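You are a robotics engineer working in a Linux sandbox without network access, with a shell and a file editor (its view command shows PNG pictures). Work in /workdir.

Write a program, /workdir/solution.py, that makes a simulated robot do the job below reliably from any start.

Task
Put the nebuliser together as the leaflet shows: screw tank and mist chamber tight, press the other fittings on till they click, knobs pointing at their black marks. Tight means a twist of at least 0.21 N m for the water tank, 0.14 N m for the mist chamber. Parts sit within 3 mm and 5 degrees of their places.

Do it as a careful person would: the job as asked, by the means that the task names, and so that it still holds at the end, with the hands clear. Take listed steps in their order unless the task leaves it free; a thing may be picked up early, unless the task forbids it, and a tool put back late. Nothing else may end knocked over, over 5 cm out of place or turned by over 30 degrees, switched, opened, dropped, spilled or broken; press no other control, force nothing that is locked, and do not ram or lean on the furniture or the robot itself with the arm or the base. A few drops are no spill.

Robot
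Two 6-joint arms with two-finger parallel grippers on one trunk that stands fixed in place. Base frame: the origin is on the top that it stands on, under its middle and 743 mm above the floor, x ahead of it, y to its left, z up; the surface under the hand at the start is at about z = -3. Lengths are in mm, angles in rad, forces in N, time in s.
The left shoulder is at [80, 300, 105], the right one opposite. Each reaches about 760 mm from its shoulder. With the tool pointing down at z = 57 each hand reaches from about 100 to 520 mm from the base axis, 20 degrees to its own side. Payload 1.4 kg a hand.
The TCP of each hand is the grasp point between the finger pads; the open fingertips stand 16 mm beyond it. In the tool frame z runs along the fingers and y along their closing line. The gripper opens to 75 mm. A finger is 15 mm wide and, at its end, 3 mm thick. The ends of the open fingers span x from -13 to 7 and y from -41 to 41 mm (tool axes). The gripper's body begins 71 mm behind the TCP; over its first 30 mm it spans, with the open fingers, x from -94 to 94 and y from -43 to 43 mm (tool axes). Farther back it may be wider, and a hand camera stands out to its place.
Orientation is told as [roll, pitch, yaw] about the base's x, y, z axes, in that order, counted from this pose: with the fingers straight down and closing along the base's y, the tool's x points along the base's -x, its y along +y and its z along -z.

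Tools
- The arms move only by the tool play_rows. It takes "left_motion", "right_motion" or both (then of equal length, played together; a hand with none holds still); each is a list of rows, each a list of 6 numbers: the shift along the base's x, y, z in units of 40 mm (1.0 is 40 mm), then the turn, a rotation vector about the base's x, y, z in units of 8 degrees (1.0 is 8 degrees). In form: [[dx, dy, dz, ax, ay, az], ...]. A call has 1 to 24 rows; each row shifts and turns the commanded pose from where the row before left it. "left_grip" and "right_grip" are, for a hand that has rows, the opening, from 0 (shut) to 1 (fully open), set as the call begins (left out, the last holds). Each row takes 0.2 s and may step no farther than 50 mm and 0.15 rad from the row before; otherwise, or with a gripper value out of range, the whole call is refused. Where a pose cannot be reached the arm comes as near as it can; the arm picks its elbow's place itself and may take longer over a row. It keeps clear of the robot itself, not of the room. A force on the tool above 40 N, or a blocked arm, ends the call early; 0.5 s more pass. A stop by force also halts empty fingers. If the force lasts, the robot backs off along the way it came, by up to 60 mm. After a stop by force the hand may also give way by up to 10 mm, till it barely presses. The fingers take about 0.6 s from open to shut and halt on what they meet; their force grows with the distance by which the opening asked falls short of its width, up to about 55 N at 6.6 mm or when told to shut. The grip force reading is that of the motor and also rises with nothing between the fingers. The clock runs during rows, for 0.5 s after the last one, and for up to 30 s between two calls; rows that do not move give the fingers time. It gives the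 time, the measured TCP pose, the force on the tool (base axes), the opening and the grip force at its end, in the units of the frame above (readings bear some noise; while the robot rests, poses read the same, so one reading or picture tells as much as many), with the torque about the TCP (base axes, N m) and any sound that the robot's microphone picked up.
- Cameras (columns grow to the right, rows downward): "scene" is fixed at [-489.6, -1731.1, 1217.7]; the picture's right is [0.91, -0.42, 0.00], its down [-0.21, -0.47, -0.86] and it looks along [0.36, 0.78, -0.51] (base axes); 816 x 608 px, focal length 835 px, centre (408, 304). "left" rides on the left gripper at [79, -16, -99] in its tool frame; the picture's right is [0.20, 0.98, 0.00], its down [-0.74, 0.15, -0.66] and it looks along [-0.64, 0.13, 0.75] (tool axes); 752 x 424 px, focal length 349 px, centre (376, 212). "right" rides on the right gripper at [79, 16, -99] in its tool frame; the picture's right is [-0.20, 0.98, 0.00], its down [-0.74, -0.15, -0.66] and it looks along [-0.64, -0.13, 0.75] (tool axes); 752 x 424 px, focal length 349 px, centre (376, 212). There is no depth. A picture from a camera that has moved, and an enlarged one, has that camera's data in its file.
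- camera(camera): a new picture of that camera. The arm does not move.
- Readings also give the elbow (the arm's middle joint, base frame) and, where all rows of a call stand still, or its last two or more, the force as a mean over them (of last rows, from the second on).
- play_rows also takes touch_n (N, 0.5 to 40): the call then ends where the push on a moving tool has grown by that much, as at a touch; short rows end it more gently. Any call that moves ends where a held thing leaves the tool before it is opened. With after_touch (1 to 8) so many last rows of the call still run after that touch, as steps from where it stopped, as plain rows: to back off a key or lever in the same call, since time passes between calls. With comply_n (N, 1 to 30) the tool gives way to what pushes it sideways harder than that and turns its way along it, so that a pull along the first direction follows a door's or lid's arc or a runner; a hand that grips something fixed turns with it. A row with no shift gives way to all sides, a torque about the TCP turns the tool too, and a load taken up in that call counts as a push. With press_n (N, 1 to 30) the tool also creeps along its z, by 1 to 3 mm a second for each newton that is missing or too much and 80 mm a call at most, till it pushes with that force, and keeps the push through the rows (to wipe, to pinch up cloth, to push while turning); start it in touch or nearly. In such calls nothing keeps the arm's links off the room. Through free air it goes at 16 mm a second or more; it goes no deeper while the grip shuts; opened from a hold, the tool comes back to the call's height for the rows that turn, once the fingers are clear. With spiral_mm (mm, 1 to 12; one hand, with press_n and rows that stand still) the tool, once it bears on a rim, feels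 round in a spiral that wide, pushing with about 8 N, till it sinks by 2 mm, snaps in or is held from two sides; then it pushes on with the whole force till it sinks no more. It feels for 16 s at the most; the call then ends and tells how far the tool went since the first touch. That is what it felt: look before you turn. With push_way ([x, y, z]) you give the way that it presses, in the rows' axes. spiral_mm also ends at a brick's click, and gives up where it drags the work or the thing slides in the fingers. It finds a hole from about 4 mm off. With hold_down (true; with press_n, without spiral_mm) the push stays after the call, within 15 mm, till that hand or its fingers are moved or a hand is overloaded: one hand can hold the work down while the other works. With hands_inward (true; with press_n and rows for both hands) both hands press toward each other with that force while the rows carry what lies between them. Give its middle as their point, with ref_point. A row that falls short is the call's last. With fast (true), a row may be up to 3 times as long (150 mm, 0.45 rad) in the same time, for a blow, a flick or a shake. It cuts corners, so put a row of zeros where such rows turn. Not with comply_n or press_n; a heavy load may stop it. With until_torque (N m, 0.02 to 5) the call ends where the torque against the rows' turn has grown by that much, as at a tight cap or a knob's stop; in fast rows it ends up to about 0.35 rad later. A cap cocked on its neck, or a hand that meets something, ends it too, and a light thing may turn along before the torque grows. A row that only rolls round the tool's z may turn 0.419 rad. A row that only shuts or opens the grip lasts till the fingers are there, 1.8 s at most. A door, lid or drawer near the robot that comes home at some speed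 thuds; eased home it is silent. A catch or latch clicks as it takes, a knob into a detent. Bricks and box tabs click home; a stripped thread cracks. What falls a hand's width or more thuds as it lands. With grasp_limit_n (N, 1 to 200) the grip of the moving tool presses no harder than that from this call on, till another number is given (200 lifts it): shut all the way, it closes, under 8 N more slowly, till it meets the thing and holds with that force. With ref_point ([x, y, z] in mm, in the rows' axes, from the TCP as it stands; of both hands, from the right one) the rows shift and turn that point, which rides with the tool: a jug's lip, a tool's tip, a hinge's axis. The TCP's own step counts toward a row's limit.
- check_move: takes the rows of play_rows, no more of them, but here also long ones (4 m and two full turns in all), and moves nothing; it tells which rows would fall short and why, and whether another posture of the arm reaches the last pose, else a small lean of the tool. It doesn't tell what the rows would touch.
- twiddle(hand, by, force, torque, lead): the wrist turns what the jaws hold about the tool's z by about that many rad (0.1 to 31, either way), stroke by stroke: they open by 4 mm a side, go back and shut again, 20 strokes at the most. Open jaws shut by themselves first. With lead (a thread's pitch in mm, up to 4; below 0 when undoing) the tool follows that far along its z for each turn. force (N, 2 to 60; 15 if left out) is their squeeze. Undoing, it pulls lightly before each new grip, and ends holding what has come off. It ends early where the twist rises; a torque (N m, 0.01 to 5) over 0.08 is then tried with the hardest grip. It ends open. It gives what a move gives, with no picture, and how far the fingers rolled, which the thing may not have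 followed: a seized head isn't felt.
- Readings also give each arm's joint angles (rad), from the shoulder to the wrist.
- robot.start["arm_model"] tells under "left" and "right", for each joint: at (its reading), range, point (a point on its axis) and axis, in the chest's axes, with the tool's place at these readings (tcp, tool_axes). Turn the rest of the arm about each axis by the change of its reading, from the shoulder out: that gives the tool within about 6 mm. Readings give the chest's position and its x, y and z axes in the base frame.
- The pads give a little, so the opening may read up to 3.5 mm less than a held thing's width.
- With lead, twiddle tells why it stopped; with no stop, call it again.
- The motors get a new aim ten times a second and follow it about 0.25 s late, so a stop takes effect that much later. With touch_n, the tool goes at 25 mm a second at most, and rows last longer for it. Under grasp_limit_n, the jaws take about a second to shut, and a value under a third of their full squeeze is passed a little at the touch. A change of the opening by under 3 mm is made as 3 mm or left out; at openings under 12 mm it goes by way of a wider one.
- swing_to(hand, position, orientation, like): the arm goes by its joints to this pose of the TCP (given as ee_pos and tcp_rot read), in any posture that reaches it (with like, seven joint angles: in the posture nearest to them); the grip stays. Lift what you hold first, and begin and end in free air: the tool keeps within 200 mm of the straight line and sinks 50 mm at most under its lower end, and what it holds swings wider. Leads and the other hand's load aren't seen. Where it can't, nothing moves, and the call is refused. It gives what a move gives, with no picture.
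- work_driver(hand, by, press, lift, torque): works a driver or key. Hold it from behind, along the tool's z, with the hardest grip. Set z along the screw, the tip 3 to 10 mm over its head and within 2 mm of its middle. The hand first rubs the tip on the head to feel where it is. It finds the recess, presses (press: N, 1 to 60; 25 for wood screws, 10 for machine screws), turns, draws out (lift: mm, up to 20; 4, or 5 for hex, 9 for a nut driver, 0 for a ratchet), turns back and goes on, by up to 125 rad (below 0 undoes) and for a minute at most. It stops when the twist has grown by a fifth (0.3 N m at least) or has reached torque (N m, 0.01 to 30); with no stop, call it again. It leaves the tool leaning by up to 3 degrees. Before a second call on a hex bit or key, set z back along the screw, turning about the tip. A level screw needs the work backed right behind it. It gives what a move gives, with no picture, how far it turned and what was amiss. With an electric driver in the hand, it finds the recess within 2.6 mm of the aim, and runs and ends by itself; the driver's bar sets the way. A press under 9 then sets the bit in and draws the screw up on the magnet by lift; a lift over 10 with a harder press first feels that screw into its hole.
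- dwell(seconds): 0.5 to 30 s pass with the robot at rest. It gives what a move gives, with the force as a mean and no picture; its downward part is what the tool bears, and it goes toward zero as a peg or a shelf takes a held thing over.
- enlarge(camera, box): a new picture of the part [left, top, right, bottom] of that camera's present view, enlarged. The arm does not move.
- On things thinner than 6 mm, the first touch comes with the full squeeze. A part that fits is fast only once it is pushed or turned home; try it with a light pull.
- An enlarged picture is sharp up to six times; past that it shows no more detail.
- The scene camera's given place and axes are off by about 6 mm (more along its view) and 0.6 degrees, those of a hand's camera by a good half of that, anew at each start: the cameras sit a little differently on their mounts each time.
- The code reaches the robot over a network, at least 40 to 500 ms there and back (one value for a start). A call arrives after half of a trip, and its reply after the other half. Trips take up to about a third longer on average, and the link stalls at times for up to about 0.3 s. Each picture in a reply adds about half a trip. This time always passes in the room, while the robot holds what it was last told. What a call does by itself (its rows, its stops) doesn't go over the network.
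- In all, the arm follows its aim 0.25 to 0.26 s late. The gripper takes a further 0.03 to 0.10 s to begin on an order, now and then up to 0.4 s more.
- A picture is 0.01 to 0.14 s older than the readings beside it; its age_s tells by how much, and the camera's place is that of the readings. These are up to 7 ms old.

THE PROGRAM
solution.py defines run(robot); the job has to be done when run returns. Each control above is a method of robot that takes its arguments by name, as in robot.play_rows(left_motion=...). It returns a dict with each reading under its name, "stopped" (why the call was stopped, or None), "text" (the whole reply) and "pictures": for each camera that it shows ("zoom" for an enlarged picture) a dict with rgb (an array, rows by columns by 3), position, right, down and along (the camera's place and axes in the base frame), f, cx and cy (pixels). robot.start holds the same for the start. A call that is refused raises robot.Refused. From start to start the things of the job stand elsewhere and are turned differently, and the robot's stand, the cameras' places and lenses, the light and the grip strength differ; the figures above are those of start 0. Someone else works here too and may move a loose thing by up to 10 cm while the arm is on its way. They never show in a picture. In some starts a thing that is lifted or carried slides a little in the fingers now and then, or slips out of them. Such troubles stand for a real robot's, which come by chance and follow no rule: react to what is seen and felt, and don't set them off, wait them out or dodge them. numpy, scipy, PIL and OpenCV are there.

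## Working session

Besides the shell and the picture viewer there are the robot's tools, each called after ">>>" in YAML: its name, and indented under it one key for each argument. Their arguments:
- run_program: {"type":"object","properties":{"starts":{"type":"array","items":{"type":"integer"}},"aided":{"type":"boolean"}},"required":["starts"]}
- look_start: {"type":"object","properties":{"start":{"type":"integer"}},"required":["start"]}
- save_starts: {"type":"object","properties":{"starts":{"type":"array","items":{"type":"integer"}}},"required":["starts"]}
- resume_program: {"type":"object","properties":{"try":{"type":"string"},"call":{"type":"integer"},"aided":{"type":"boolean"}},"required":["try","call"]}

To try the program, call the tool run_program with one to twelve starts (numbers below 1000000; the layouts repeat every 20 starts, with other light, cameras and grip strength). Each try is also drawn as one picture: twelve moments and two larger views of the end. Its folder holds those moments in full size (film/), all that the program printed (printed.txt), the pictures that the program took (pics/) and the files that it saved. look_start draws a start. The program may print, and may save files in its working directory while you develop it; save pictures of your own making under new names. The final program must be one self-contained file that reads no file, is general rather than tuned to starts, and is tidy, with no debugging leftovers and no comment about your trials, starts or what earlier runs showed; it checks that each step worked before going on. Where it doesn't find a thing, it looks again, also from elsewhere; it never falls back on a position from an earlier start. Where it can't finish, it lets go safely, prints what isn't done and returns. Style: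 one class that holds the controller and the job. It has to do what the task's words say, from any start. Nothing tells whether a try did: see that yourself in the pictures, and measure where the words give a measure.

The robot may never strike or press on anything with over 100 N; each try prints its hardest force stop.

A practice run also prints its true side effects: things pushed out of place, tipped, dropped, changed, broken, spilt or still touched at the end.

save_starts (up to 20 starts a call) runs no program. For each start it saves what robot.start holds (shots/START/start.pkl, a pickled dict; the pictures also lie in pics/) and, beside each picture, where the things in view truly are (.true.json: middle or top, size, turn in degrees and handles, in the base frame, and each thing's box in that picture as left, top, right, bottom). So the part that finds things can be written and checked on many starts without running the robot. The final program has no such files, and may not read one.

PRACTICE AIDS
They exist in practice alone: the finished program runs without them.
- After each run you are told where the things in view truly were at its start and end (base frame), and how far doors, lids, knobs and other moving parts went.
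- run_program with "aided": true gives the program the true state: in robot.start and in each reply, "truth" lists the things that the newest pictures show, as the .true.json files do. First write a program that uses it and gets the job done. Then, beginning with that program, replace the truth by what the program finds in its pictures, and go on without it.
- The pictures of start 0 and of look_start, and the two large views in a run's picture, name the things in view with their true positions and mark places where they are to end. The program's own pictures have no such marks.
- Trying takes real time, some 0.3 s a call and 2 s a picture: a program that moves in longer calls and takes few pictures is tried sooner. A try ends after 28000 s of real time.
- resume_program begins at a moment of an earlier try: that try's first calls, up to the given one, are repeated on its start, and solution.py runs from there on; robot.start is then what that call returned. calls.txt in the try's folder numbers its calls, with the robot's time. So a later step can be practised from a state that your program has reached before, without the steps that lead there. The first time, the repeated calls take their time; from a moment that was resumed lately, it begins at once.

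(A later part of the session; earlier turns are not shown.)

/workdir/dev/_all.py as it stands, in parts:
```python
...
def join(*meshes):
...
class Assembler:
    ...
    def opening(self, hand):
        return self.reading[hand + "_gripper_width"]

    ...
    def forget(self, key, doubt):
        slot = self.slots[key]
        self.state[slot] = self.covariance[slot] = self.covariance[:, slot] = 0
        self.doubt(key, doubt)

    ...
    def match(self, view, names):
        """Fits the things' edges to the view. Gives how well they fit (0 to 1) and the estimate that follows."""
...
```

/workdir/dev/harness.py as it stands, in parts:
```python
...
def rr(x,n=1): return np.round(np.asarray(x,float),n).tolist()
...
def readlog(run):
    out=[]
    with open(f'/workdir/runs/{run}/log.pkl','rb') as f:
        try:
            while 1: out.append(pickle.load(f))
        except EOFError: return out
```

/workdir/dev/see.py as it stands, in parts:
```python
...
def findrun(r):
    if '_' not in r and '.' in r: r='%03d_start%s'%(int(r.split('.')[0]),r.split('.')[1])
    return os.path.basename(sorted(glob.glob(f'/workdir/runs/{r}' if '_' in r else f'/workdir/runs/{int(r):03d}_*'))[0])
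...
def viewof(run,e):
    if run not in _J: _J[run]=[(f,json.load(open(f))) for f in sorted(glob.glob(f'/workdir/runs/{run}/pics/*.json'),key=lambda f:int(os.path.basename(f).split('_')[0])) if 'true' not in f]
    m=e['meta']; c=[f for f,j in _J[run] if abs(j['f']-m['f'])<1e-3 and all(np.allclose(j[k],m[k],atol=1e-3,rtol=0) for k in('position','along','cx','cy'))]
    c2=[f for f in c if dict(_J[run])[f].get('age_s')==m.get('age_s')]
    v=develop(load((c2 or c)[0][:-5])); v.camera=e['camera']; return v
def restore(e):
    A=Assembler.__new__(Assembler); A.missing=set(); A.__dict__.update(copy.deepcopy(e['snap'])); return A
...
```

View /workdir/pics/a.png

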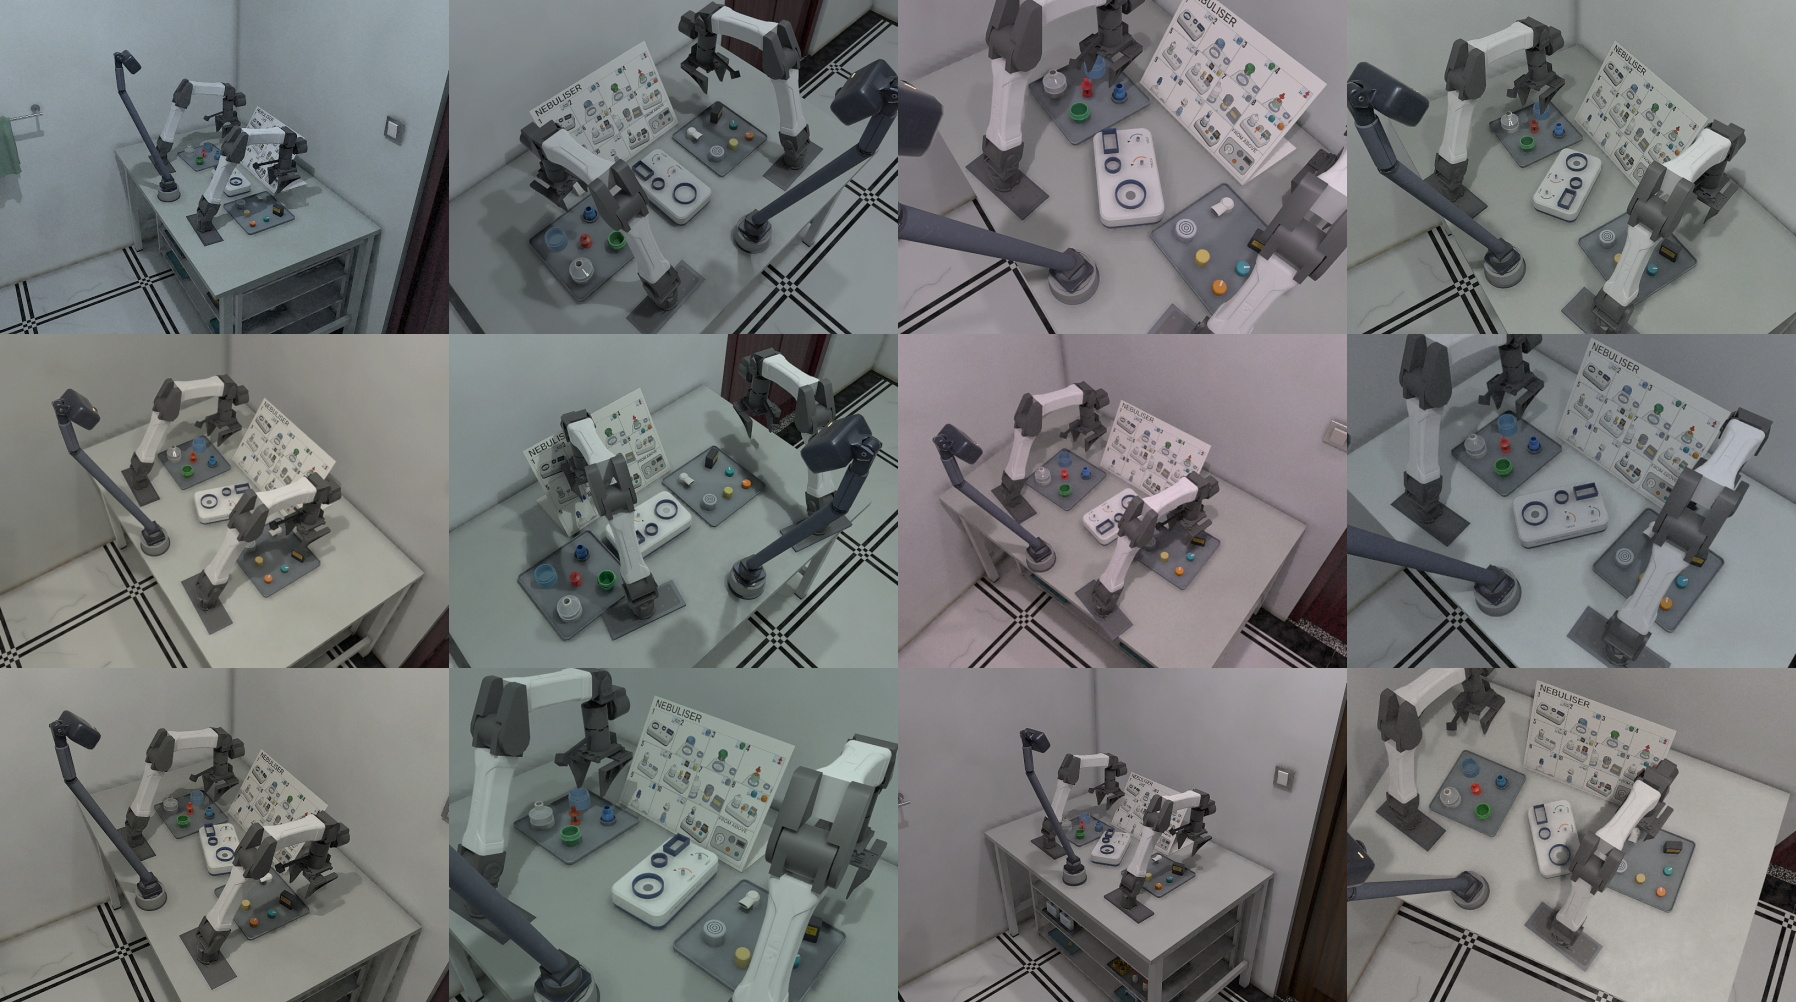

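```bash
cd /workdir/dev; export OMP_NUM_THREADS=1 OPENBLAS_NUM_THREADS=1; cat > t_fing2.py <<'E'
from see import *
from multiprocessing import Pool
cv2.setNumThreads(1)
def one(a):
    s,h=a; run=findrun(f'33.{s}'); M=[e for e in readlog(run) if e['kind']=='match' and e['names'][0]==(h,'finger+')][:3]; out=f'{s} {h[0]} '
    V=[viewof(run,e) for e in M]
    for e,v in zip(M,V):
        A=restore(e); A.forget((h,'mount'),[3,3,6,.005,.005,.005]); m=A.match(v,e['names']); out+=f"w{A.opening(h)} {rr(m.state[A.slots[h,'mount']][:3])} "
    for k in (0.96,0.98,1,1.02,1.04):
        A=restore(M[0]); tot=0
        for e,v in zip(M,V):
            A.reading[h+'_gripper_width']=e['snap']['reading'][h+'_gripper_width']*k; m=A.match(v,e['names']); A.state,A.covariance=m.state,m.covariance; tot+=m.surprise**2
        out+=' %.0f'%tot
    return out
print('\n'.join(Pool(2).map(one,[(s,h) for s in (50,51,52,53,55,58) for h in HANDS])))
E
python t_fing2.py
```

```text
50 l w14.4 [2.3, 0.4, -2.9] w74.6 [2.4, 0.8, -2.1] w34.8 [2.4, 0.6, -4.1]  12 7 7 9 11
50 r w13.7 [2.8, -4.0, -6.3] w74.9 [2.5, -4.2, -1.5] w35.0 [2.7, -4.1, -3.1]  150 107 59 33 18
51 l w14.1 [2.5, -0.5, -6.8] w75.0 [2.4, -0.6, -2.3] w35.1 [2.3, -0.7, -3.5]  128 86 47 18 9
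51 r w14.5 [1.7, -1.6, -1.2] w75.0 [1.5, -1.8, 3.0] w35.1 [1.6, -2.0, 1.7]  156 111 57 25 13
52 l w14.4 [2.2, -2.2, -7.4] w74.9 [2.2, -2.5, -2.9] w34.9 [2.0, -2.5, -3.3]  11 72 46 25 13
52 r w13.4 [-1.4, 2.1, -11.6] w74.9 [-1.1, 1.7, -7.5] w34.9 [-1.0, 1.6, -7.9]  3 50 23 10 7
53 l w14.4 [1.7, 0.3, -1.8] w75.0 [1.7, 0.1, 2.0] w35.0 [1.7, 0.1, 1.3]  9 80 43 17 9
53 r w14.4 [2.5, -1.7, -2.3] w75.0 [2.5, -2.2, 1.8] w35.0 [2.6, -2.2, 1.3]  154 95 46 17 7
55 l w14.6 [2.7, -4.1, -10.3] w74.5 [2.8, -4.1, -6.0] w34.6 [2.6, -4.2, -6.8]  20 78 46 22 14
55 r w13.9 [-1.2, -0.7, -7.5] w74.7 [-1.2, -0.9, -3.3] w34.7 [-1.2, -1.0, -3.8]  7 59 36 14 8
58 l w13.6 [-0.8, -5.0, -3.0] w74.5 [-0.9, -5.4, 1.3] w34.6 [-1.2, -5.3, 0.5]  141 91 52 18 8
58 r w14.3 [-0.9, -0.3, -7.8] w74.5 [-0.9, -0.8, -3.1] w34.6 [-0.8, -0.6, -4.1]  106 81 42 20 11
```

```bash
cd /workdir && ls && wc -l src/*.py && ls dev
```

```text
dev
old
pics
runs
shots
solution.py
src
start0
  147 src/a_geometry.py
  101 src/b_shapes.py
  295 src/c_vision.py
  189 src/d_arm.py
   60 src/e_parts.py
  221 src/f_belief.py
  151 src/g_motion.py
  148 src/h_find.py
  289 src/i_job.py
 1601 total
__pycache__
_all.py
bench.pkl
bench.py
bsee.py
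calib.py
core.py
crop.py
det.pkl
det_out.pkl
exp.py
fit_006_start2_unit.pkl
fit_006_start9_unit.pkl
full.py
harness.py
leaf.py
mkbench.py
mv.py
p.sh
plays.py
q.sh
rep.py
resume.sh
rig.py
see.py
st.py
sum.py
t_cover.py
t_det.py
t_det2.py
t_det3.py
t_fing.py
t_fing2.py
t_id.py
t_ik.py
t_kin.py
t_kin2.py
t_lag.py
t_lens.py
t_parts.py
t_plan.py
t_res.py
t_side.py
t_slip.py
t_stiff.py
t_tmp.py
t_unit.py
t_yaw.py
truths.py
util.py
w.py
whole.py
```

```bash
cd /workdir && cat src/a_geometry.py src/b_shapes.py src/d_arm.py
```

```text
"""Assembles the nebuliser with two arms, guided by fitting its parts' shapes to the pictures.

Lengths are in mm and angles in rad. A pose is a 4x4 matrix.
"""
from contextlib import suppress
from functools import cache
from itertools import product
from types import SimpleNamespace

import cv2
import numpy as np
from scipy.spatial import cKDTree
from scipy.spatial.transform import Rotation

# ---------------------------------------------------------------- geometry

UP = np.array([0.0, 0.0, 1.0])
FINGERS_DOWN = np.diag([-1.0, 1.0, -1.0])
norm = np.linalg.norm


def rot(vector):
    return cv2.Rodrigues(np.array(vector, float))[0]


def rot_z(angle):
    return rot([0, 0, angle])


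def turn_of(matrix):
    return Rotation.from_matrix(matrix).as_rotvec()


def pose(place=(0, 0, 0), axes=None):
    result = np.eye(4)
    result[:3, 3] = place
    if axes is not None:
        result[:3, :3] = axes
    return result


def nudge(six):
    """The pose given by a shift and a rotation vector."""
    return pose(six[:3], rot(six[3:]))


def inverse(frame):
    return np.linalg.inv(frame)


def apply(frame, points):
    return np.asarray(points, float) @ frame[:3, :3].T + frame[:3, 3]


def wrap(angle):
    return (angle + np.pi) % (2 * np.pi) - np.pi


def unit_length(vectors):
    return vectors / np.maximum(norm(vectors, axis=-1, keepdims=True), 1e-9)


def spread(counts):
    """For groups of the given sizes: each member's group and its rank in it."""
    group = np.repeat(np.arange(len(counts)), counts)
    return group, np.arange(len(group)) - (np.cumsum(counts) - counts)[group]


# ---------------------------------------------------------------- shapes

PAINTS = {
    "ground": (95, 95, 99), "white": (150, 150, 150), "grey": (105, 107, 112), "steel": (75, 76, 79),
    "black": (26, 26, 27), "finger": (38, 38, 38), "clear": (112, 114, 120), "navy": (24, 34, 64),
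    "water": (58, 82, 118), "green": (30, 84, 46), "red": (112, 24, 26), "blue": (30, 62, 114),
    "yellow": (140, 116, 50), "orange": (145, 72, 20), "teal": (26, 88, 98), "label": (96, 70, 14),
}
PAINT = {name: index for index, name in enumerate(PAINTS)}


def skin(rings, paints, closed=False):
    """The surface over a stack of outlines; a paint holds from its outline to the next."""
    rings = np.array(rings, float)
    count, size = rings.shape[:2]
    here = np.arange(count * size).reshape(count, size)
    ahead = np.roll(here, -1, axis=1)
    points = rings.reshape(-1, 3)
    faces = np.stack([here[:-1], ahead[:-1], ahead[1:], here[1:]], -1).reshape(-1, 4)
    corner = points[faces]
    normals = unit_length(np.cross(corner[:, 2] - corner[:, 0], corner[:, 3] - corner[:, 1]))
    paint = np.repeat([PAINT[name] for name in paints[:count - 1]], size)
    face = here[:-1]
    around = np.stack([here, ahead, np.vstack([face[:1], face]), np.vstack([face, face[-1:]])], -1)
    along = np.stack([face, here[1:], face, np.roll(face, 1, axis=1)], -1)
    edges = np.vstack([around[:count - closed].reshape(-1, 4), along.reshape(-1, 4)])
    real = norm(normals, axis=1) > 0.5
    edges = edges[(norm(points[edges[:, 0]] - points[edges[:, 1]], axis=1) > 1e-6) & real[edges[:, 2:]].all(1)]
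    one, other = edges[:, 2], edges[:, 3]
    sharp = (one == other) | (paint[one] != paint[other]) | ((normals[one] * normals[other]).sum(1) < 0.85)
    return SimpleNamespace(points=points, faces=faces, normals=normals, paint=paint, edges=edges, sharp=sharp)


def join(*meshes):
    first_point = np.cumsum([0] + [len(mesh.points) for mesh in meshes])
    first_face = np.cumsum([0] + [len(mesh.faces) for mesh in meshes])
    whole = SimpleNamespace(**{key: np.concatenate([getattr(mesh, key) for mesh in meshes])
                               for key in ("points", "normals", "paint", "sharp")})
    whole.faces = np.vstack([mesh.faces + p for mesh, p in zip(meshes, first_point)])
    whole.edges = np.vstack([mesh.edges + [p, p, f, f] for mesh, p, f in zip(meshes, first_point, first_face)])
    return whole


def turned(paint, profile, at=(0, 0), sides=48):
    """A round body from (radius, height) pairs that run up its outside and down its inside."""
    angle = np.arange(sides) * 2 * np.pi / sides
    rings = [np.c_[at[0] + r * np.cos(angle), at[1] + r * np.sin(angle), np.full(sides, z)] for r, z in profile]
    return skin(rings, [paint] * len(profile) if isinstance(paint, str) else paint)


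def boxy(paint, core, profile, at=(0, 0), steps=7):
    """A profile led round a rectangle of half sides `core`; one step gives square corners."""
    arc = np.linspace(0, np.pi / 2, steps)
    quarter = np.c_[np.cos(arc), np.sin(arc)] if steps > 1 else np.ones((1, 2))
    signs = np.repeat([(1, 1), (-1, 1), (-1, -1), (1, -1)], steps, axis=0)
    outward = signs * np.vstack([quarter, quarter[::-1]] * 2)
    rings = [np.c_[at + signs * core + r * outward, np.full(len(signs), z)] for r, z in profile]
    return skin(rings, [paint] * len(profile) if isinstance(paint, str) else paint)


def patch(paint, outline):
    """A flat strip, its outline given anticlockwise."""
    outline = np.array(outline, float)
    return skin([outline, (outline + outline[::-1]) / 2], [paint], closed=True)


def plain(mesh):
    """The same surface without edges to look for."""
    mesh.edges, mesh.sharp = mesh.edges[:0], mesh.sharp[:0]
    return mesh


def block(paint, core, profile):
    """A boxy body with a flat top."""
    sides = boxy(paint, core, profile)
    rim = sides.points.reshape(len(profile), -1, 3)[-1]
    return join(sides, plain(patch(paint if isinstance(paint, str) else paint[-1], rim)))


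def unit_shape():
    deck, socket, well, bay = 50, (-64, 0), (12, 30), (76, 30)
    pieces = [
        block(["navy", "white", "white"], (92.98, 45.98), [(21.74, 3.87), (22.06, 14.01), (22.06, 44.74), (18.06, deck)]),
        turned("navy", [(32.79, deck), (32.79, 61.55), (30.93, 61.55), (28.62, 58.01), (28.62, deck)], socket),
        turned("steel", [(10.94, deck + 1e-1), (0, deck + 1e-1)], socket, 32),
        turned("navy", [(18.12, deck), (18.12, 63.16), (16.0, 63.16), (14.74, 61.1), (14.74, deck)], well),
        boxy("navy", (25.43, 13.37), [(3.43, deck), (3.43, 67.37), (1.59, 67.37), (0, 64.78), (0, deck)], bay, 1)]
    sweep = np.linspace(-0.68, 1.16, 12)
    for x, paint in ((12, "orange"), (76, "teal")):
        middle = np.array([x, -34, deck + 1e-1])
        arc = np.c_[np.cos(sweep), np.sin(sweep), 0 * sweep]
        pieces += [turned("grey", [(3.95, deck), (3.95, 61.38), (0, 61.38)], middle[:2], 16),
                   patch(paint, middle + np.vstack([20.23 * arc, 17.3 * arc[::-1]])),
                   patch("black", middle + [(-3.47, 23.99, 0), (0, 16.14, 0), (3.47, 23.99, 0)])]
    return join(*pieces)


def tank_shape():
    return turned("water", [(26, 0), (28.06, 3.1), (28.06, 31.9), (25.9, 32.1), (25.9, 40.8), (24.2, 41.7),
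                            (22.9, 40.8), (22.9, 3.5), (0, 3.5)])


def cup_shape():
    return turned("green", [(17.28, 0), (22.26, 20.96), (22.26, 26.3), (25.7, 26.3), (25.7, 27.76), (22.26, 27.76),
                            (22.26, 38), (20.27, 38), (19.14, 35.94), (19.14, 20.96), (14.96, 3.1), (0, 3.1)])


def baffle_shape():
    return turned("red", [(14.1, 1.0), (14.1, 2.55), (2.85, 2.55), (2.85, 29.9), (15.0, 29.9), (15.0, 31.9),
                          (5.95, 37.3), (5.95, 52.45), (5.0, 54.0), (0, 54.0)], sides=36)


def chamber_shape():
    return turned(["grey", "clear", "clear", "white", "white", "white", "grey", "clear"],
                  [(29.8, 0), (29.8, 15.3), (29.75, 35.65), (11.05, 49.9), (11.05, 61.8), (9.65, 64.0), (7.9, 64.0),
                   (7.9, 49.9), (0, 49.9)])


def filter_shape():
    return turned("yellow", [(12.6, 0), (14, 2.2), (14, 25.64), (12.5, 28), (0, 28)])


def battery_shape():
    label = [(-20.0, -13.32, 23.23), (20.0, -13.32, 23.23), (20.0, -13.32, 44.16), (-20.0, -13.32, 44.16)]
    return join(block("black", (25 - 1.99, 13 - 1.99), [(1.17, 0), (1.99, 0.97), (1.99, 48.25), (0.41, 50.15), (0, 50.15)]),
                patch("label", label))


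def cover_shape():
    rings = [(r, 32) for r in (20.7, 15.1, 13.45, 10.07, 8.38, 5.07, 3.35, 0)]
    return turned(["grey"] * 2 + ["grey", "black"] * 4, [(22, 0), (22, 29.5)] + rings)


def knob_shape(paint):
    return join(turned(paint, [(14.12, 0), (14.12, 15.49), (12.56, 17.78), (0, 17.78)]),
                boxy("white", (0, 4.27), [(1.45, 17.78), (1.45, 18.4), (0, 18.4)], (0, 6.79), 1))


def tube_shape():
    return turned("blue", [(14.7, 0), (14.7, 29.3), (11.05, 32.0), (11.05, 42.7), (9.6, 45.0), (7.9, 45.0),
                           (7.9, 0)])


def mouthpiece_shape():
    angle = np.arange(24) * np.pi / 12
    spout = pose([0, 0, 23.8], rot([-0.11, 0, 0]))
    ovals = [apply(spout, np.c_[a * np.cos(angle), np.full(24, -y), b * np.sin(angle)])
             for a, b, y in ((11.02, 4.56, 8), (13.01, 4.19, 36.44), (10.84, 2.66, 36.44), (0, 0, 36.44))]
    return join(turned("white", [(14.71, 0), (14.71, 25.92), (10.67, 31.91), (0, 31.91)]),
                skin(ovals, ["white", "white", "black"]))


def finger_shape(side):
    """One finger in the tool's frame, its pad at y = 0."""
    cuts = ((-62, 7, -95, 3.86, 26.6), (-55.28, 7, -95, 3.86, 26.6), (-38, 7, -52.98, 2.82, 19.33),
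            (-9.92, 7, -28.47, 0.98, 7.54), (16, 7, -4.72, 0, 2.91))
    rings = [[(front, side * inner, z), (front, side * outer, z), (back, side * outer, z),
              (back, side * inner, z)][::side] for z, front, back, inner, outer in cuts]
    return join(skin(rings, ["finger"] * 4), plain(patch("finger", rings[-1])))


SHAPES = {
    "unit": unit_shape(), "water tank": tank_shape(), "dose cup": cup_shape(), "mist baffle": baffle_shape(),
    "mist chamber": chamber_shape(), "air filter": filter_shape(), "battery pack": battery_shape(),
    "filter cover": cover_shape(), "timer knob": knob_shape("orange"), "mist knob": knob_shape("teal"),
    "pleated tube": tube_shape(), "mouthpiece": mouthpiece_shape(),
    "finger+": finger_shape(1), "finger-": finger_shape(-1),
    "palm": plain(block("finger", (51, 62), [(1, -90), (1, -62)])),
}
SHAPES["palm"].points[:, 0] -= 44
POINTER = (0, 2.5, 18.4), (0, 11.5, 18.4), UP
MARKS = {  # the ends of a line on the mark that tells how a part is turned, and the way it faces
    "timer knob": POINTER, "mist knob": POINTER, "battery pack": ((-17, -13, 26), (17, -13, 26), (0, -1, 0))}


def shapes_of(names):
    """The meshes of things, and of the hands' pieces, which are named (hand, piece)."""
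    return [SHAPES[name[1] if isinstance(name, tuple) else name] for name in names]


# ---------------------------------------------------------------- arms

HANDS = ("left", "right")
JOINTS = [0, 1, 3, 4, 5, 6]
FULL_OPENING, NEARLY_SHUT = 75.0, 14.0
JOINT_NOISE = 0.001
STIFFNESS = np.array([80, 80, 80, 10, 10, 10]) * 1000.0  # N mm for each rad that a command lies ahead
STICKING = np.array([0.004, 0.012, 0.011, 0.012, 0.009, 0.007])  # about how far a joint trails its command
BACKLASH = np.array([0.002, 0, 0, 0, 0.0015, 0.0006])  # how far a link trails its motor
PLAY = np.array([0.001, 0.001, 0.001, 0.004, 0.002, 0.002])  # what stays unknown of that


def arm_from(start, hand):
    """An arm's kinematics and its camera's mount, as the robot tells them."""
    model = start["arm_model"][hand]
    chest = pose(start["chest position"], Rotation.from_matrix(np.array(start["chest axes"]).T).as_matrix())
    arm = SimpleNamespace(at=np.array(model["at"])[JOINTS], limits=np.array(model["range"])[JOINTS],
                          points=apply(chest, np.array(model["point"])[JOINTS]),
                          axes=unit_length(np.array(model["axis"])[JOINTS] @ chest[:3, :3].T))
    arm.tool = chest @ pose(model["tcp"], Rotation.from_matrix(np.array(model["tool_axes"]).T).as_matrix())
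    arm.limits[2, 0] = 0.5  # the elbow is never stretched out
    arm.twists = np.zeros((6, 4, 4))
    for twist, axis, point in zip(arm.twists, arm.axes, arm.points):
        twist[:3] = np.c_[np.cross(np.eye(3), axis), np.cross(point, axis)]
    arm.squares = arm.twists @ arm.twists
    arm.wrist = arm.points[5] + arm.axes[5] * ((arm.points[4] - arm.points[5]) @ arm.axes[5])
    arm.mount = inverse(arm.tool) @ develop(start["pictures"][hand]).told
    return arm


def hinge(arm, joint, angle):
    angle = np.asarray(angle)[..., None, None]
    return np.eye(4) + np.sin(angle) * arm.twists[joint] + (1 - np.cos(angle)) * arm.squares[joint]


def links(arm, joints):
    """How each link has moved from the model's posture, for one posture or many."""
    steps = hinge(arm, slice(None), joints - arm.at)
    for joint in range(1, 6):
        steps[..., joint, :, :] = steps[..., joint - 1, :, :] @ steps[..., joint, :, :]
    return steps


def forward(arm, joints):
    return links(arm, joints)[..., 5, :, :] @ arm.tool


def joint_lines(arm, joints):
    """A point on each joint's axis, the axes, and the tool's pose."""
    moved = links(arm, joints)
    axes = (moved[..., :3, :3] @ arm.axes[:, :, None])[..., 0]
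    points = (moved[..., :3, :3] @ arm.points[:, :, None])[..., 0] + moved[..., :3, 3]
    return points, axes, moved[..., 5, :, :] @ arm.tool


def strain(arm, joints, force):
    """How far the joints' commands must lie ahead for the tool to push with that force."""
    points, axes, tools = joint_lines(arm, joints)
    return (np.cross(axes, tools[..., None, :3, 3] - points) * force[..., None, :]).sum(-1) / STIFFNESS


def refined(arm, joints, tool, turn_noise):
    """Joint readings made to agree with a finer reading of the tool's pose."""
    points, axes, near = joint_lines(arm, joints)
    weights = np.repeat([JOINT_NOISE / 0.08, JOINT_NOISE / turn_noise], 3)
    slopes = np.c_[np.cross(axes, near[:3, 3] - points), axes] * weights
    miss = np.concatenate(steps_between(np.array([near, tool])), axis=None) * weights
    return joints + np.linalg.solve(slopes @ slopes.T + np.eye(6), slopes @ miss)


def angle_about(axis, start, end):
    return np.arctan2(np.cross(start, end) @ axis, (start * end).sum(-1) - (start @ axis) * (end @ axis))


def backward(arm, tools):
    """The joint angles for tool poses, NaN where the arm is too short."""
    axes, points = arm.axes, arm.points
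    rest = tools @ inverse(arm.tool)
    waist = angle_about(axes[0], arm.wrist - points[0], rest[..., :3, :] @ np.r_[arm.wrist, 1] - points[0])
    rest = hinge(arm, 0, -waist) @ rest
    across = np.cross(axes[1], rest[..., :3, :3] @ axes[5]) * np.sign(np.cross(axes[1], axes[5]) @ axes[4])
    pitch = angle_about(axes[1], axes[4], across)
    level = hinge(arm, 1, -pitch) @ rest
    swing = angle_about(axes[4], axes[5], level[..., :3, :3] @ axes[5])
    roll = angle_about(axes[5], axes[4], (hinge(arm, 4, -swing) @ level)[..., :3, :3] @ axes[4])
    reach = (rest @ hinge(arm, 5, -roll) @ hinge(arm, 4, -swing))[..., :3, :] @ np.r_[points[3], 1] - points[1]
    upper, fore = points[2] - points[1], points[3] - points[2]
    cosine = ((reach ** 2).sum(-1) - upper @ upper - fore @ fore) / (2 * norm(upper) * norm(fore))
    elbow = np.arccos(np.where(abs(cosine) <= 0.99, cosine, np.nan)) - angle_about(axes[1], upper, fore)
    shoulder = angle_about(axes[1], upper + hinge(arm, 1, elbow)[..., :3, :3] @ fore, reach)
    return arm.at + np.stack([waist, shoulder, elbow, pitch - shoulder - elbow, swing, roll], -1)


def leeway(arm, joints):
    """How much a posture has to spare; below zero where it isn't to be taken.

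    The joints must be within their ends, the hand off its own upper arm and its camera on the robot's side."""
    points, _, tools = joint_lines(arm, joints)
    shoulder = points[..., 1:2, :] - 14 * UP
    upper = points[..., 2:3, :] - shoulder
    hand = placed(tools, np.array([arm.mount[:3, 3], (0, 51, -51), (0, -51, -51), (-26, 0, 0)])) - shoulder
    share = np.clip((hand * upper).sum(-1) / (upper * upper).sum(-1), 0, 1)[..., None]
    apart = (norm(hand - share * upper, axis=-1) - [75, 65, 65, 105]).min(-1) / 200
    ends = np.minimum(joints - arm.limits[:, 0], arm.limits[:, 1] - joints).min(-1)
    return np.nan_to_num(np.min([ends, apart, 0.3 - tools[..., 0, 0]], axis=0), nan=-1.0)


def hand_balls(arm, opening):
    """Balls (x, y, z, radius in the tool's frame) that cover the fingers, the gripper and its camera."""
    balls = []
    for z in (15, 9, 2, -6, -15, -25, -36, -47, -58):
        back = np.interp(z, (-54, -46, -38, 16), (-95, -68, -53, -4))
        thick = np.interp(z, (-55, -10, 16), (26, 7.5, 3)) / 2
        for x in np.linspace(7 - thick / 2, back + thick / 2, 3 + int((7 - back) / 16)):
            balls += [(x, side * (opening / 2 + thick), z, thick) for side in (1, -1)]
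    balls += [(x, y, -78, 16) for x in (-5, -31, -57, -83) for y in (-33, -11, 11, 33)]
    balls += [(-44, 0, z, 32) for z in (-110, -140, -170)]
    camera = apply(arm.mount, [0, 0, -11])
    balls += [(*camera, 21)] + [(*(camera + share * ([-16, 0, -120] - camera)), 10) for share in (0.3, 0.5, 0.7)]
    return np.array(balls)


def bulk_distance(points, bulk):
    """Distance to the nearest of upright prisms (x, y, core x, core y, radius, bottom, top)."""
    bulk, points = np.asarray(bulk, float), points[..., None, :]
    over = abs(points[..., :2] - bulk[:, :2]) - bulk[:, 2:4]
    side = norm(np.maximum(over, 0), axis=-1) + np.minimum(over.max(-1), 0) - bulk[:, 4]
    end = np.maximum(bulk[:, 5] - points[..., 2], points[..., 2] - bulk[:, 6])
    return (np.hypot(np.maximum(side, 0), np.maximum(end, 0)) + np.minimum(np.maximum(side, end), 0)).min(-1)


def blend(start, end, count):
    """Poses on the straight way from one to another, without the first."""
    turn = turn_of(end[:3, :3] @ start[:3, :3].T)
    return np.array([pose(start[:3, 3] + share * (end[:3, 3] - start[:3, 3]), rot(share * turn) @ start[:3, :3])
                     for share in np.arange(1, count + 1) / count])


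def raised(frame, height):
    return pose(height * UP) @ frame


def placed(frames, points):
    """The points at each of many poses."""
    return points @ np.swapaxes(frames[..., :3, :3], -1, -2) + frames[..., None, :3, 3]


def separation(one, other):
    """How far two poses are apart, a turn counted at a lever of 40 mm."""
    return np.hypot(norm(one[:3, 3] - other[:3, 3]), 40 * norm(turn_of(one[:3, :3] @ other[:3, :3].T)))


def tool_axes(yaw, tilt):
    """Fingers that close level and lean by `tilt` from straight down toward `yaw`."""
    return rot_z(yaw) @ rot([0, -tilt, 0]) @ FINGERS_DOWN


def steps_between(tools):
    """The shifts and the rotation vectors that lead from each pose to the next."""
    return np.diff(tools[:, :3, 3], axis=0), turn_of(tools[1:, :3, :3] @ tools[:-1, :3, :3].transpose(0, 2, 1))


def between(postures, marks):
    """The postures at fractional indices."""
    return np.array([np.interp(marks, np.arange(len(postures)), column) for column in np.transpose(postures)]).T


def in_short_steps(arm, postures):
    """The postures, with more put in where a step is too long for a row."""
    shifts, turns = steps_between(forward(arm, postures))
    counts = 1 + np.maximum(norm(shifts, axis=1) / 44, norm(turns, axis=1) / 0.135).astype(int)
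    step, rank = spread(counts)
    return between(postures, np.r_[0, step + (rank + 1) / counts[step]])


def paced(arm, stops, pace):
    """Postures along the stops, the tool going about `pace` mm from each to the next and less at the ends."""
    path = between(stops, np.linspace(0, len(stops) - 1, 8 * len(stops) - 7))
    shifts, turns = steps_between(forward(arm, path))
    rows = np.r_[0, np.cumsum(np.maximum(norm(shifts, axis=1), 300 * norm(turns, axis=1)) / pace + 1e-9)]
    count = int(np.ceil(rows[-1] + min(rows[-1], 2)))
    speed = np.minimum(np.minimum(np.arange(count), np.arange(count)[::-1]) + 1, 3)
    return between(path, np.interp(np.r_[0, np.cumsum(speed)] * rows[-1] / speed.sum(), rows, np.arange(len(path))))


def other_hand(hand):
    return HANDS[hand == "left"]
```

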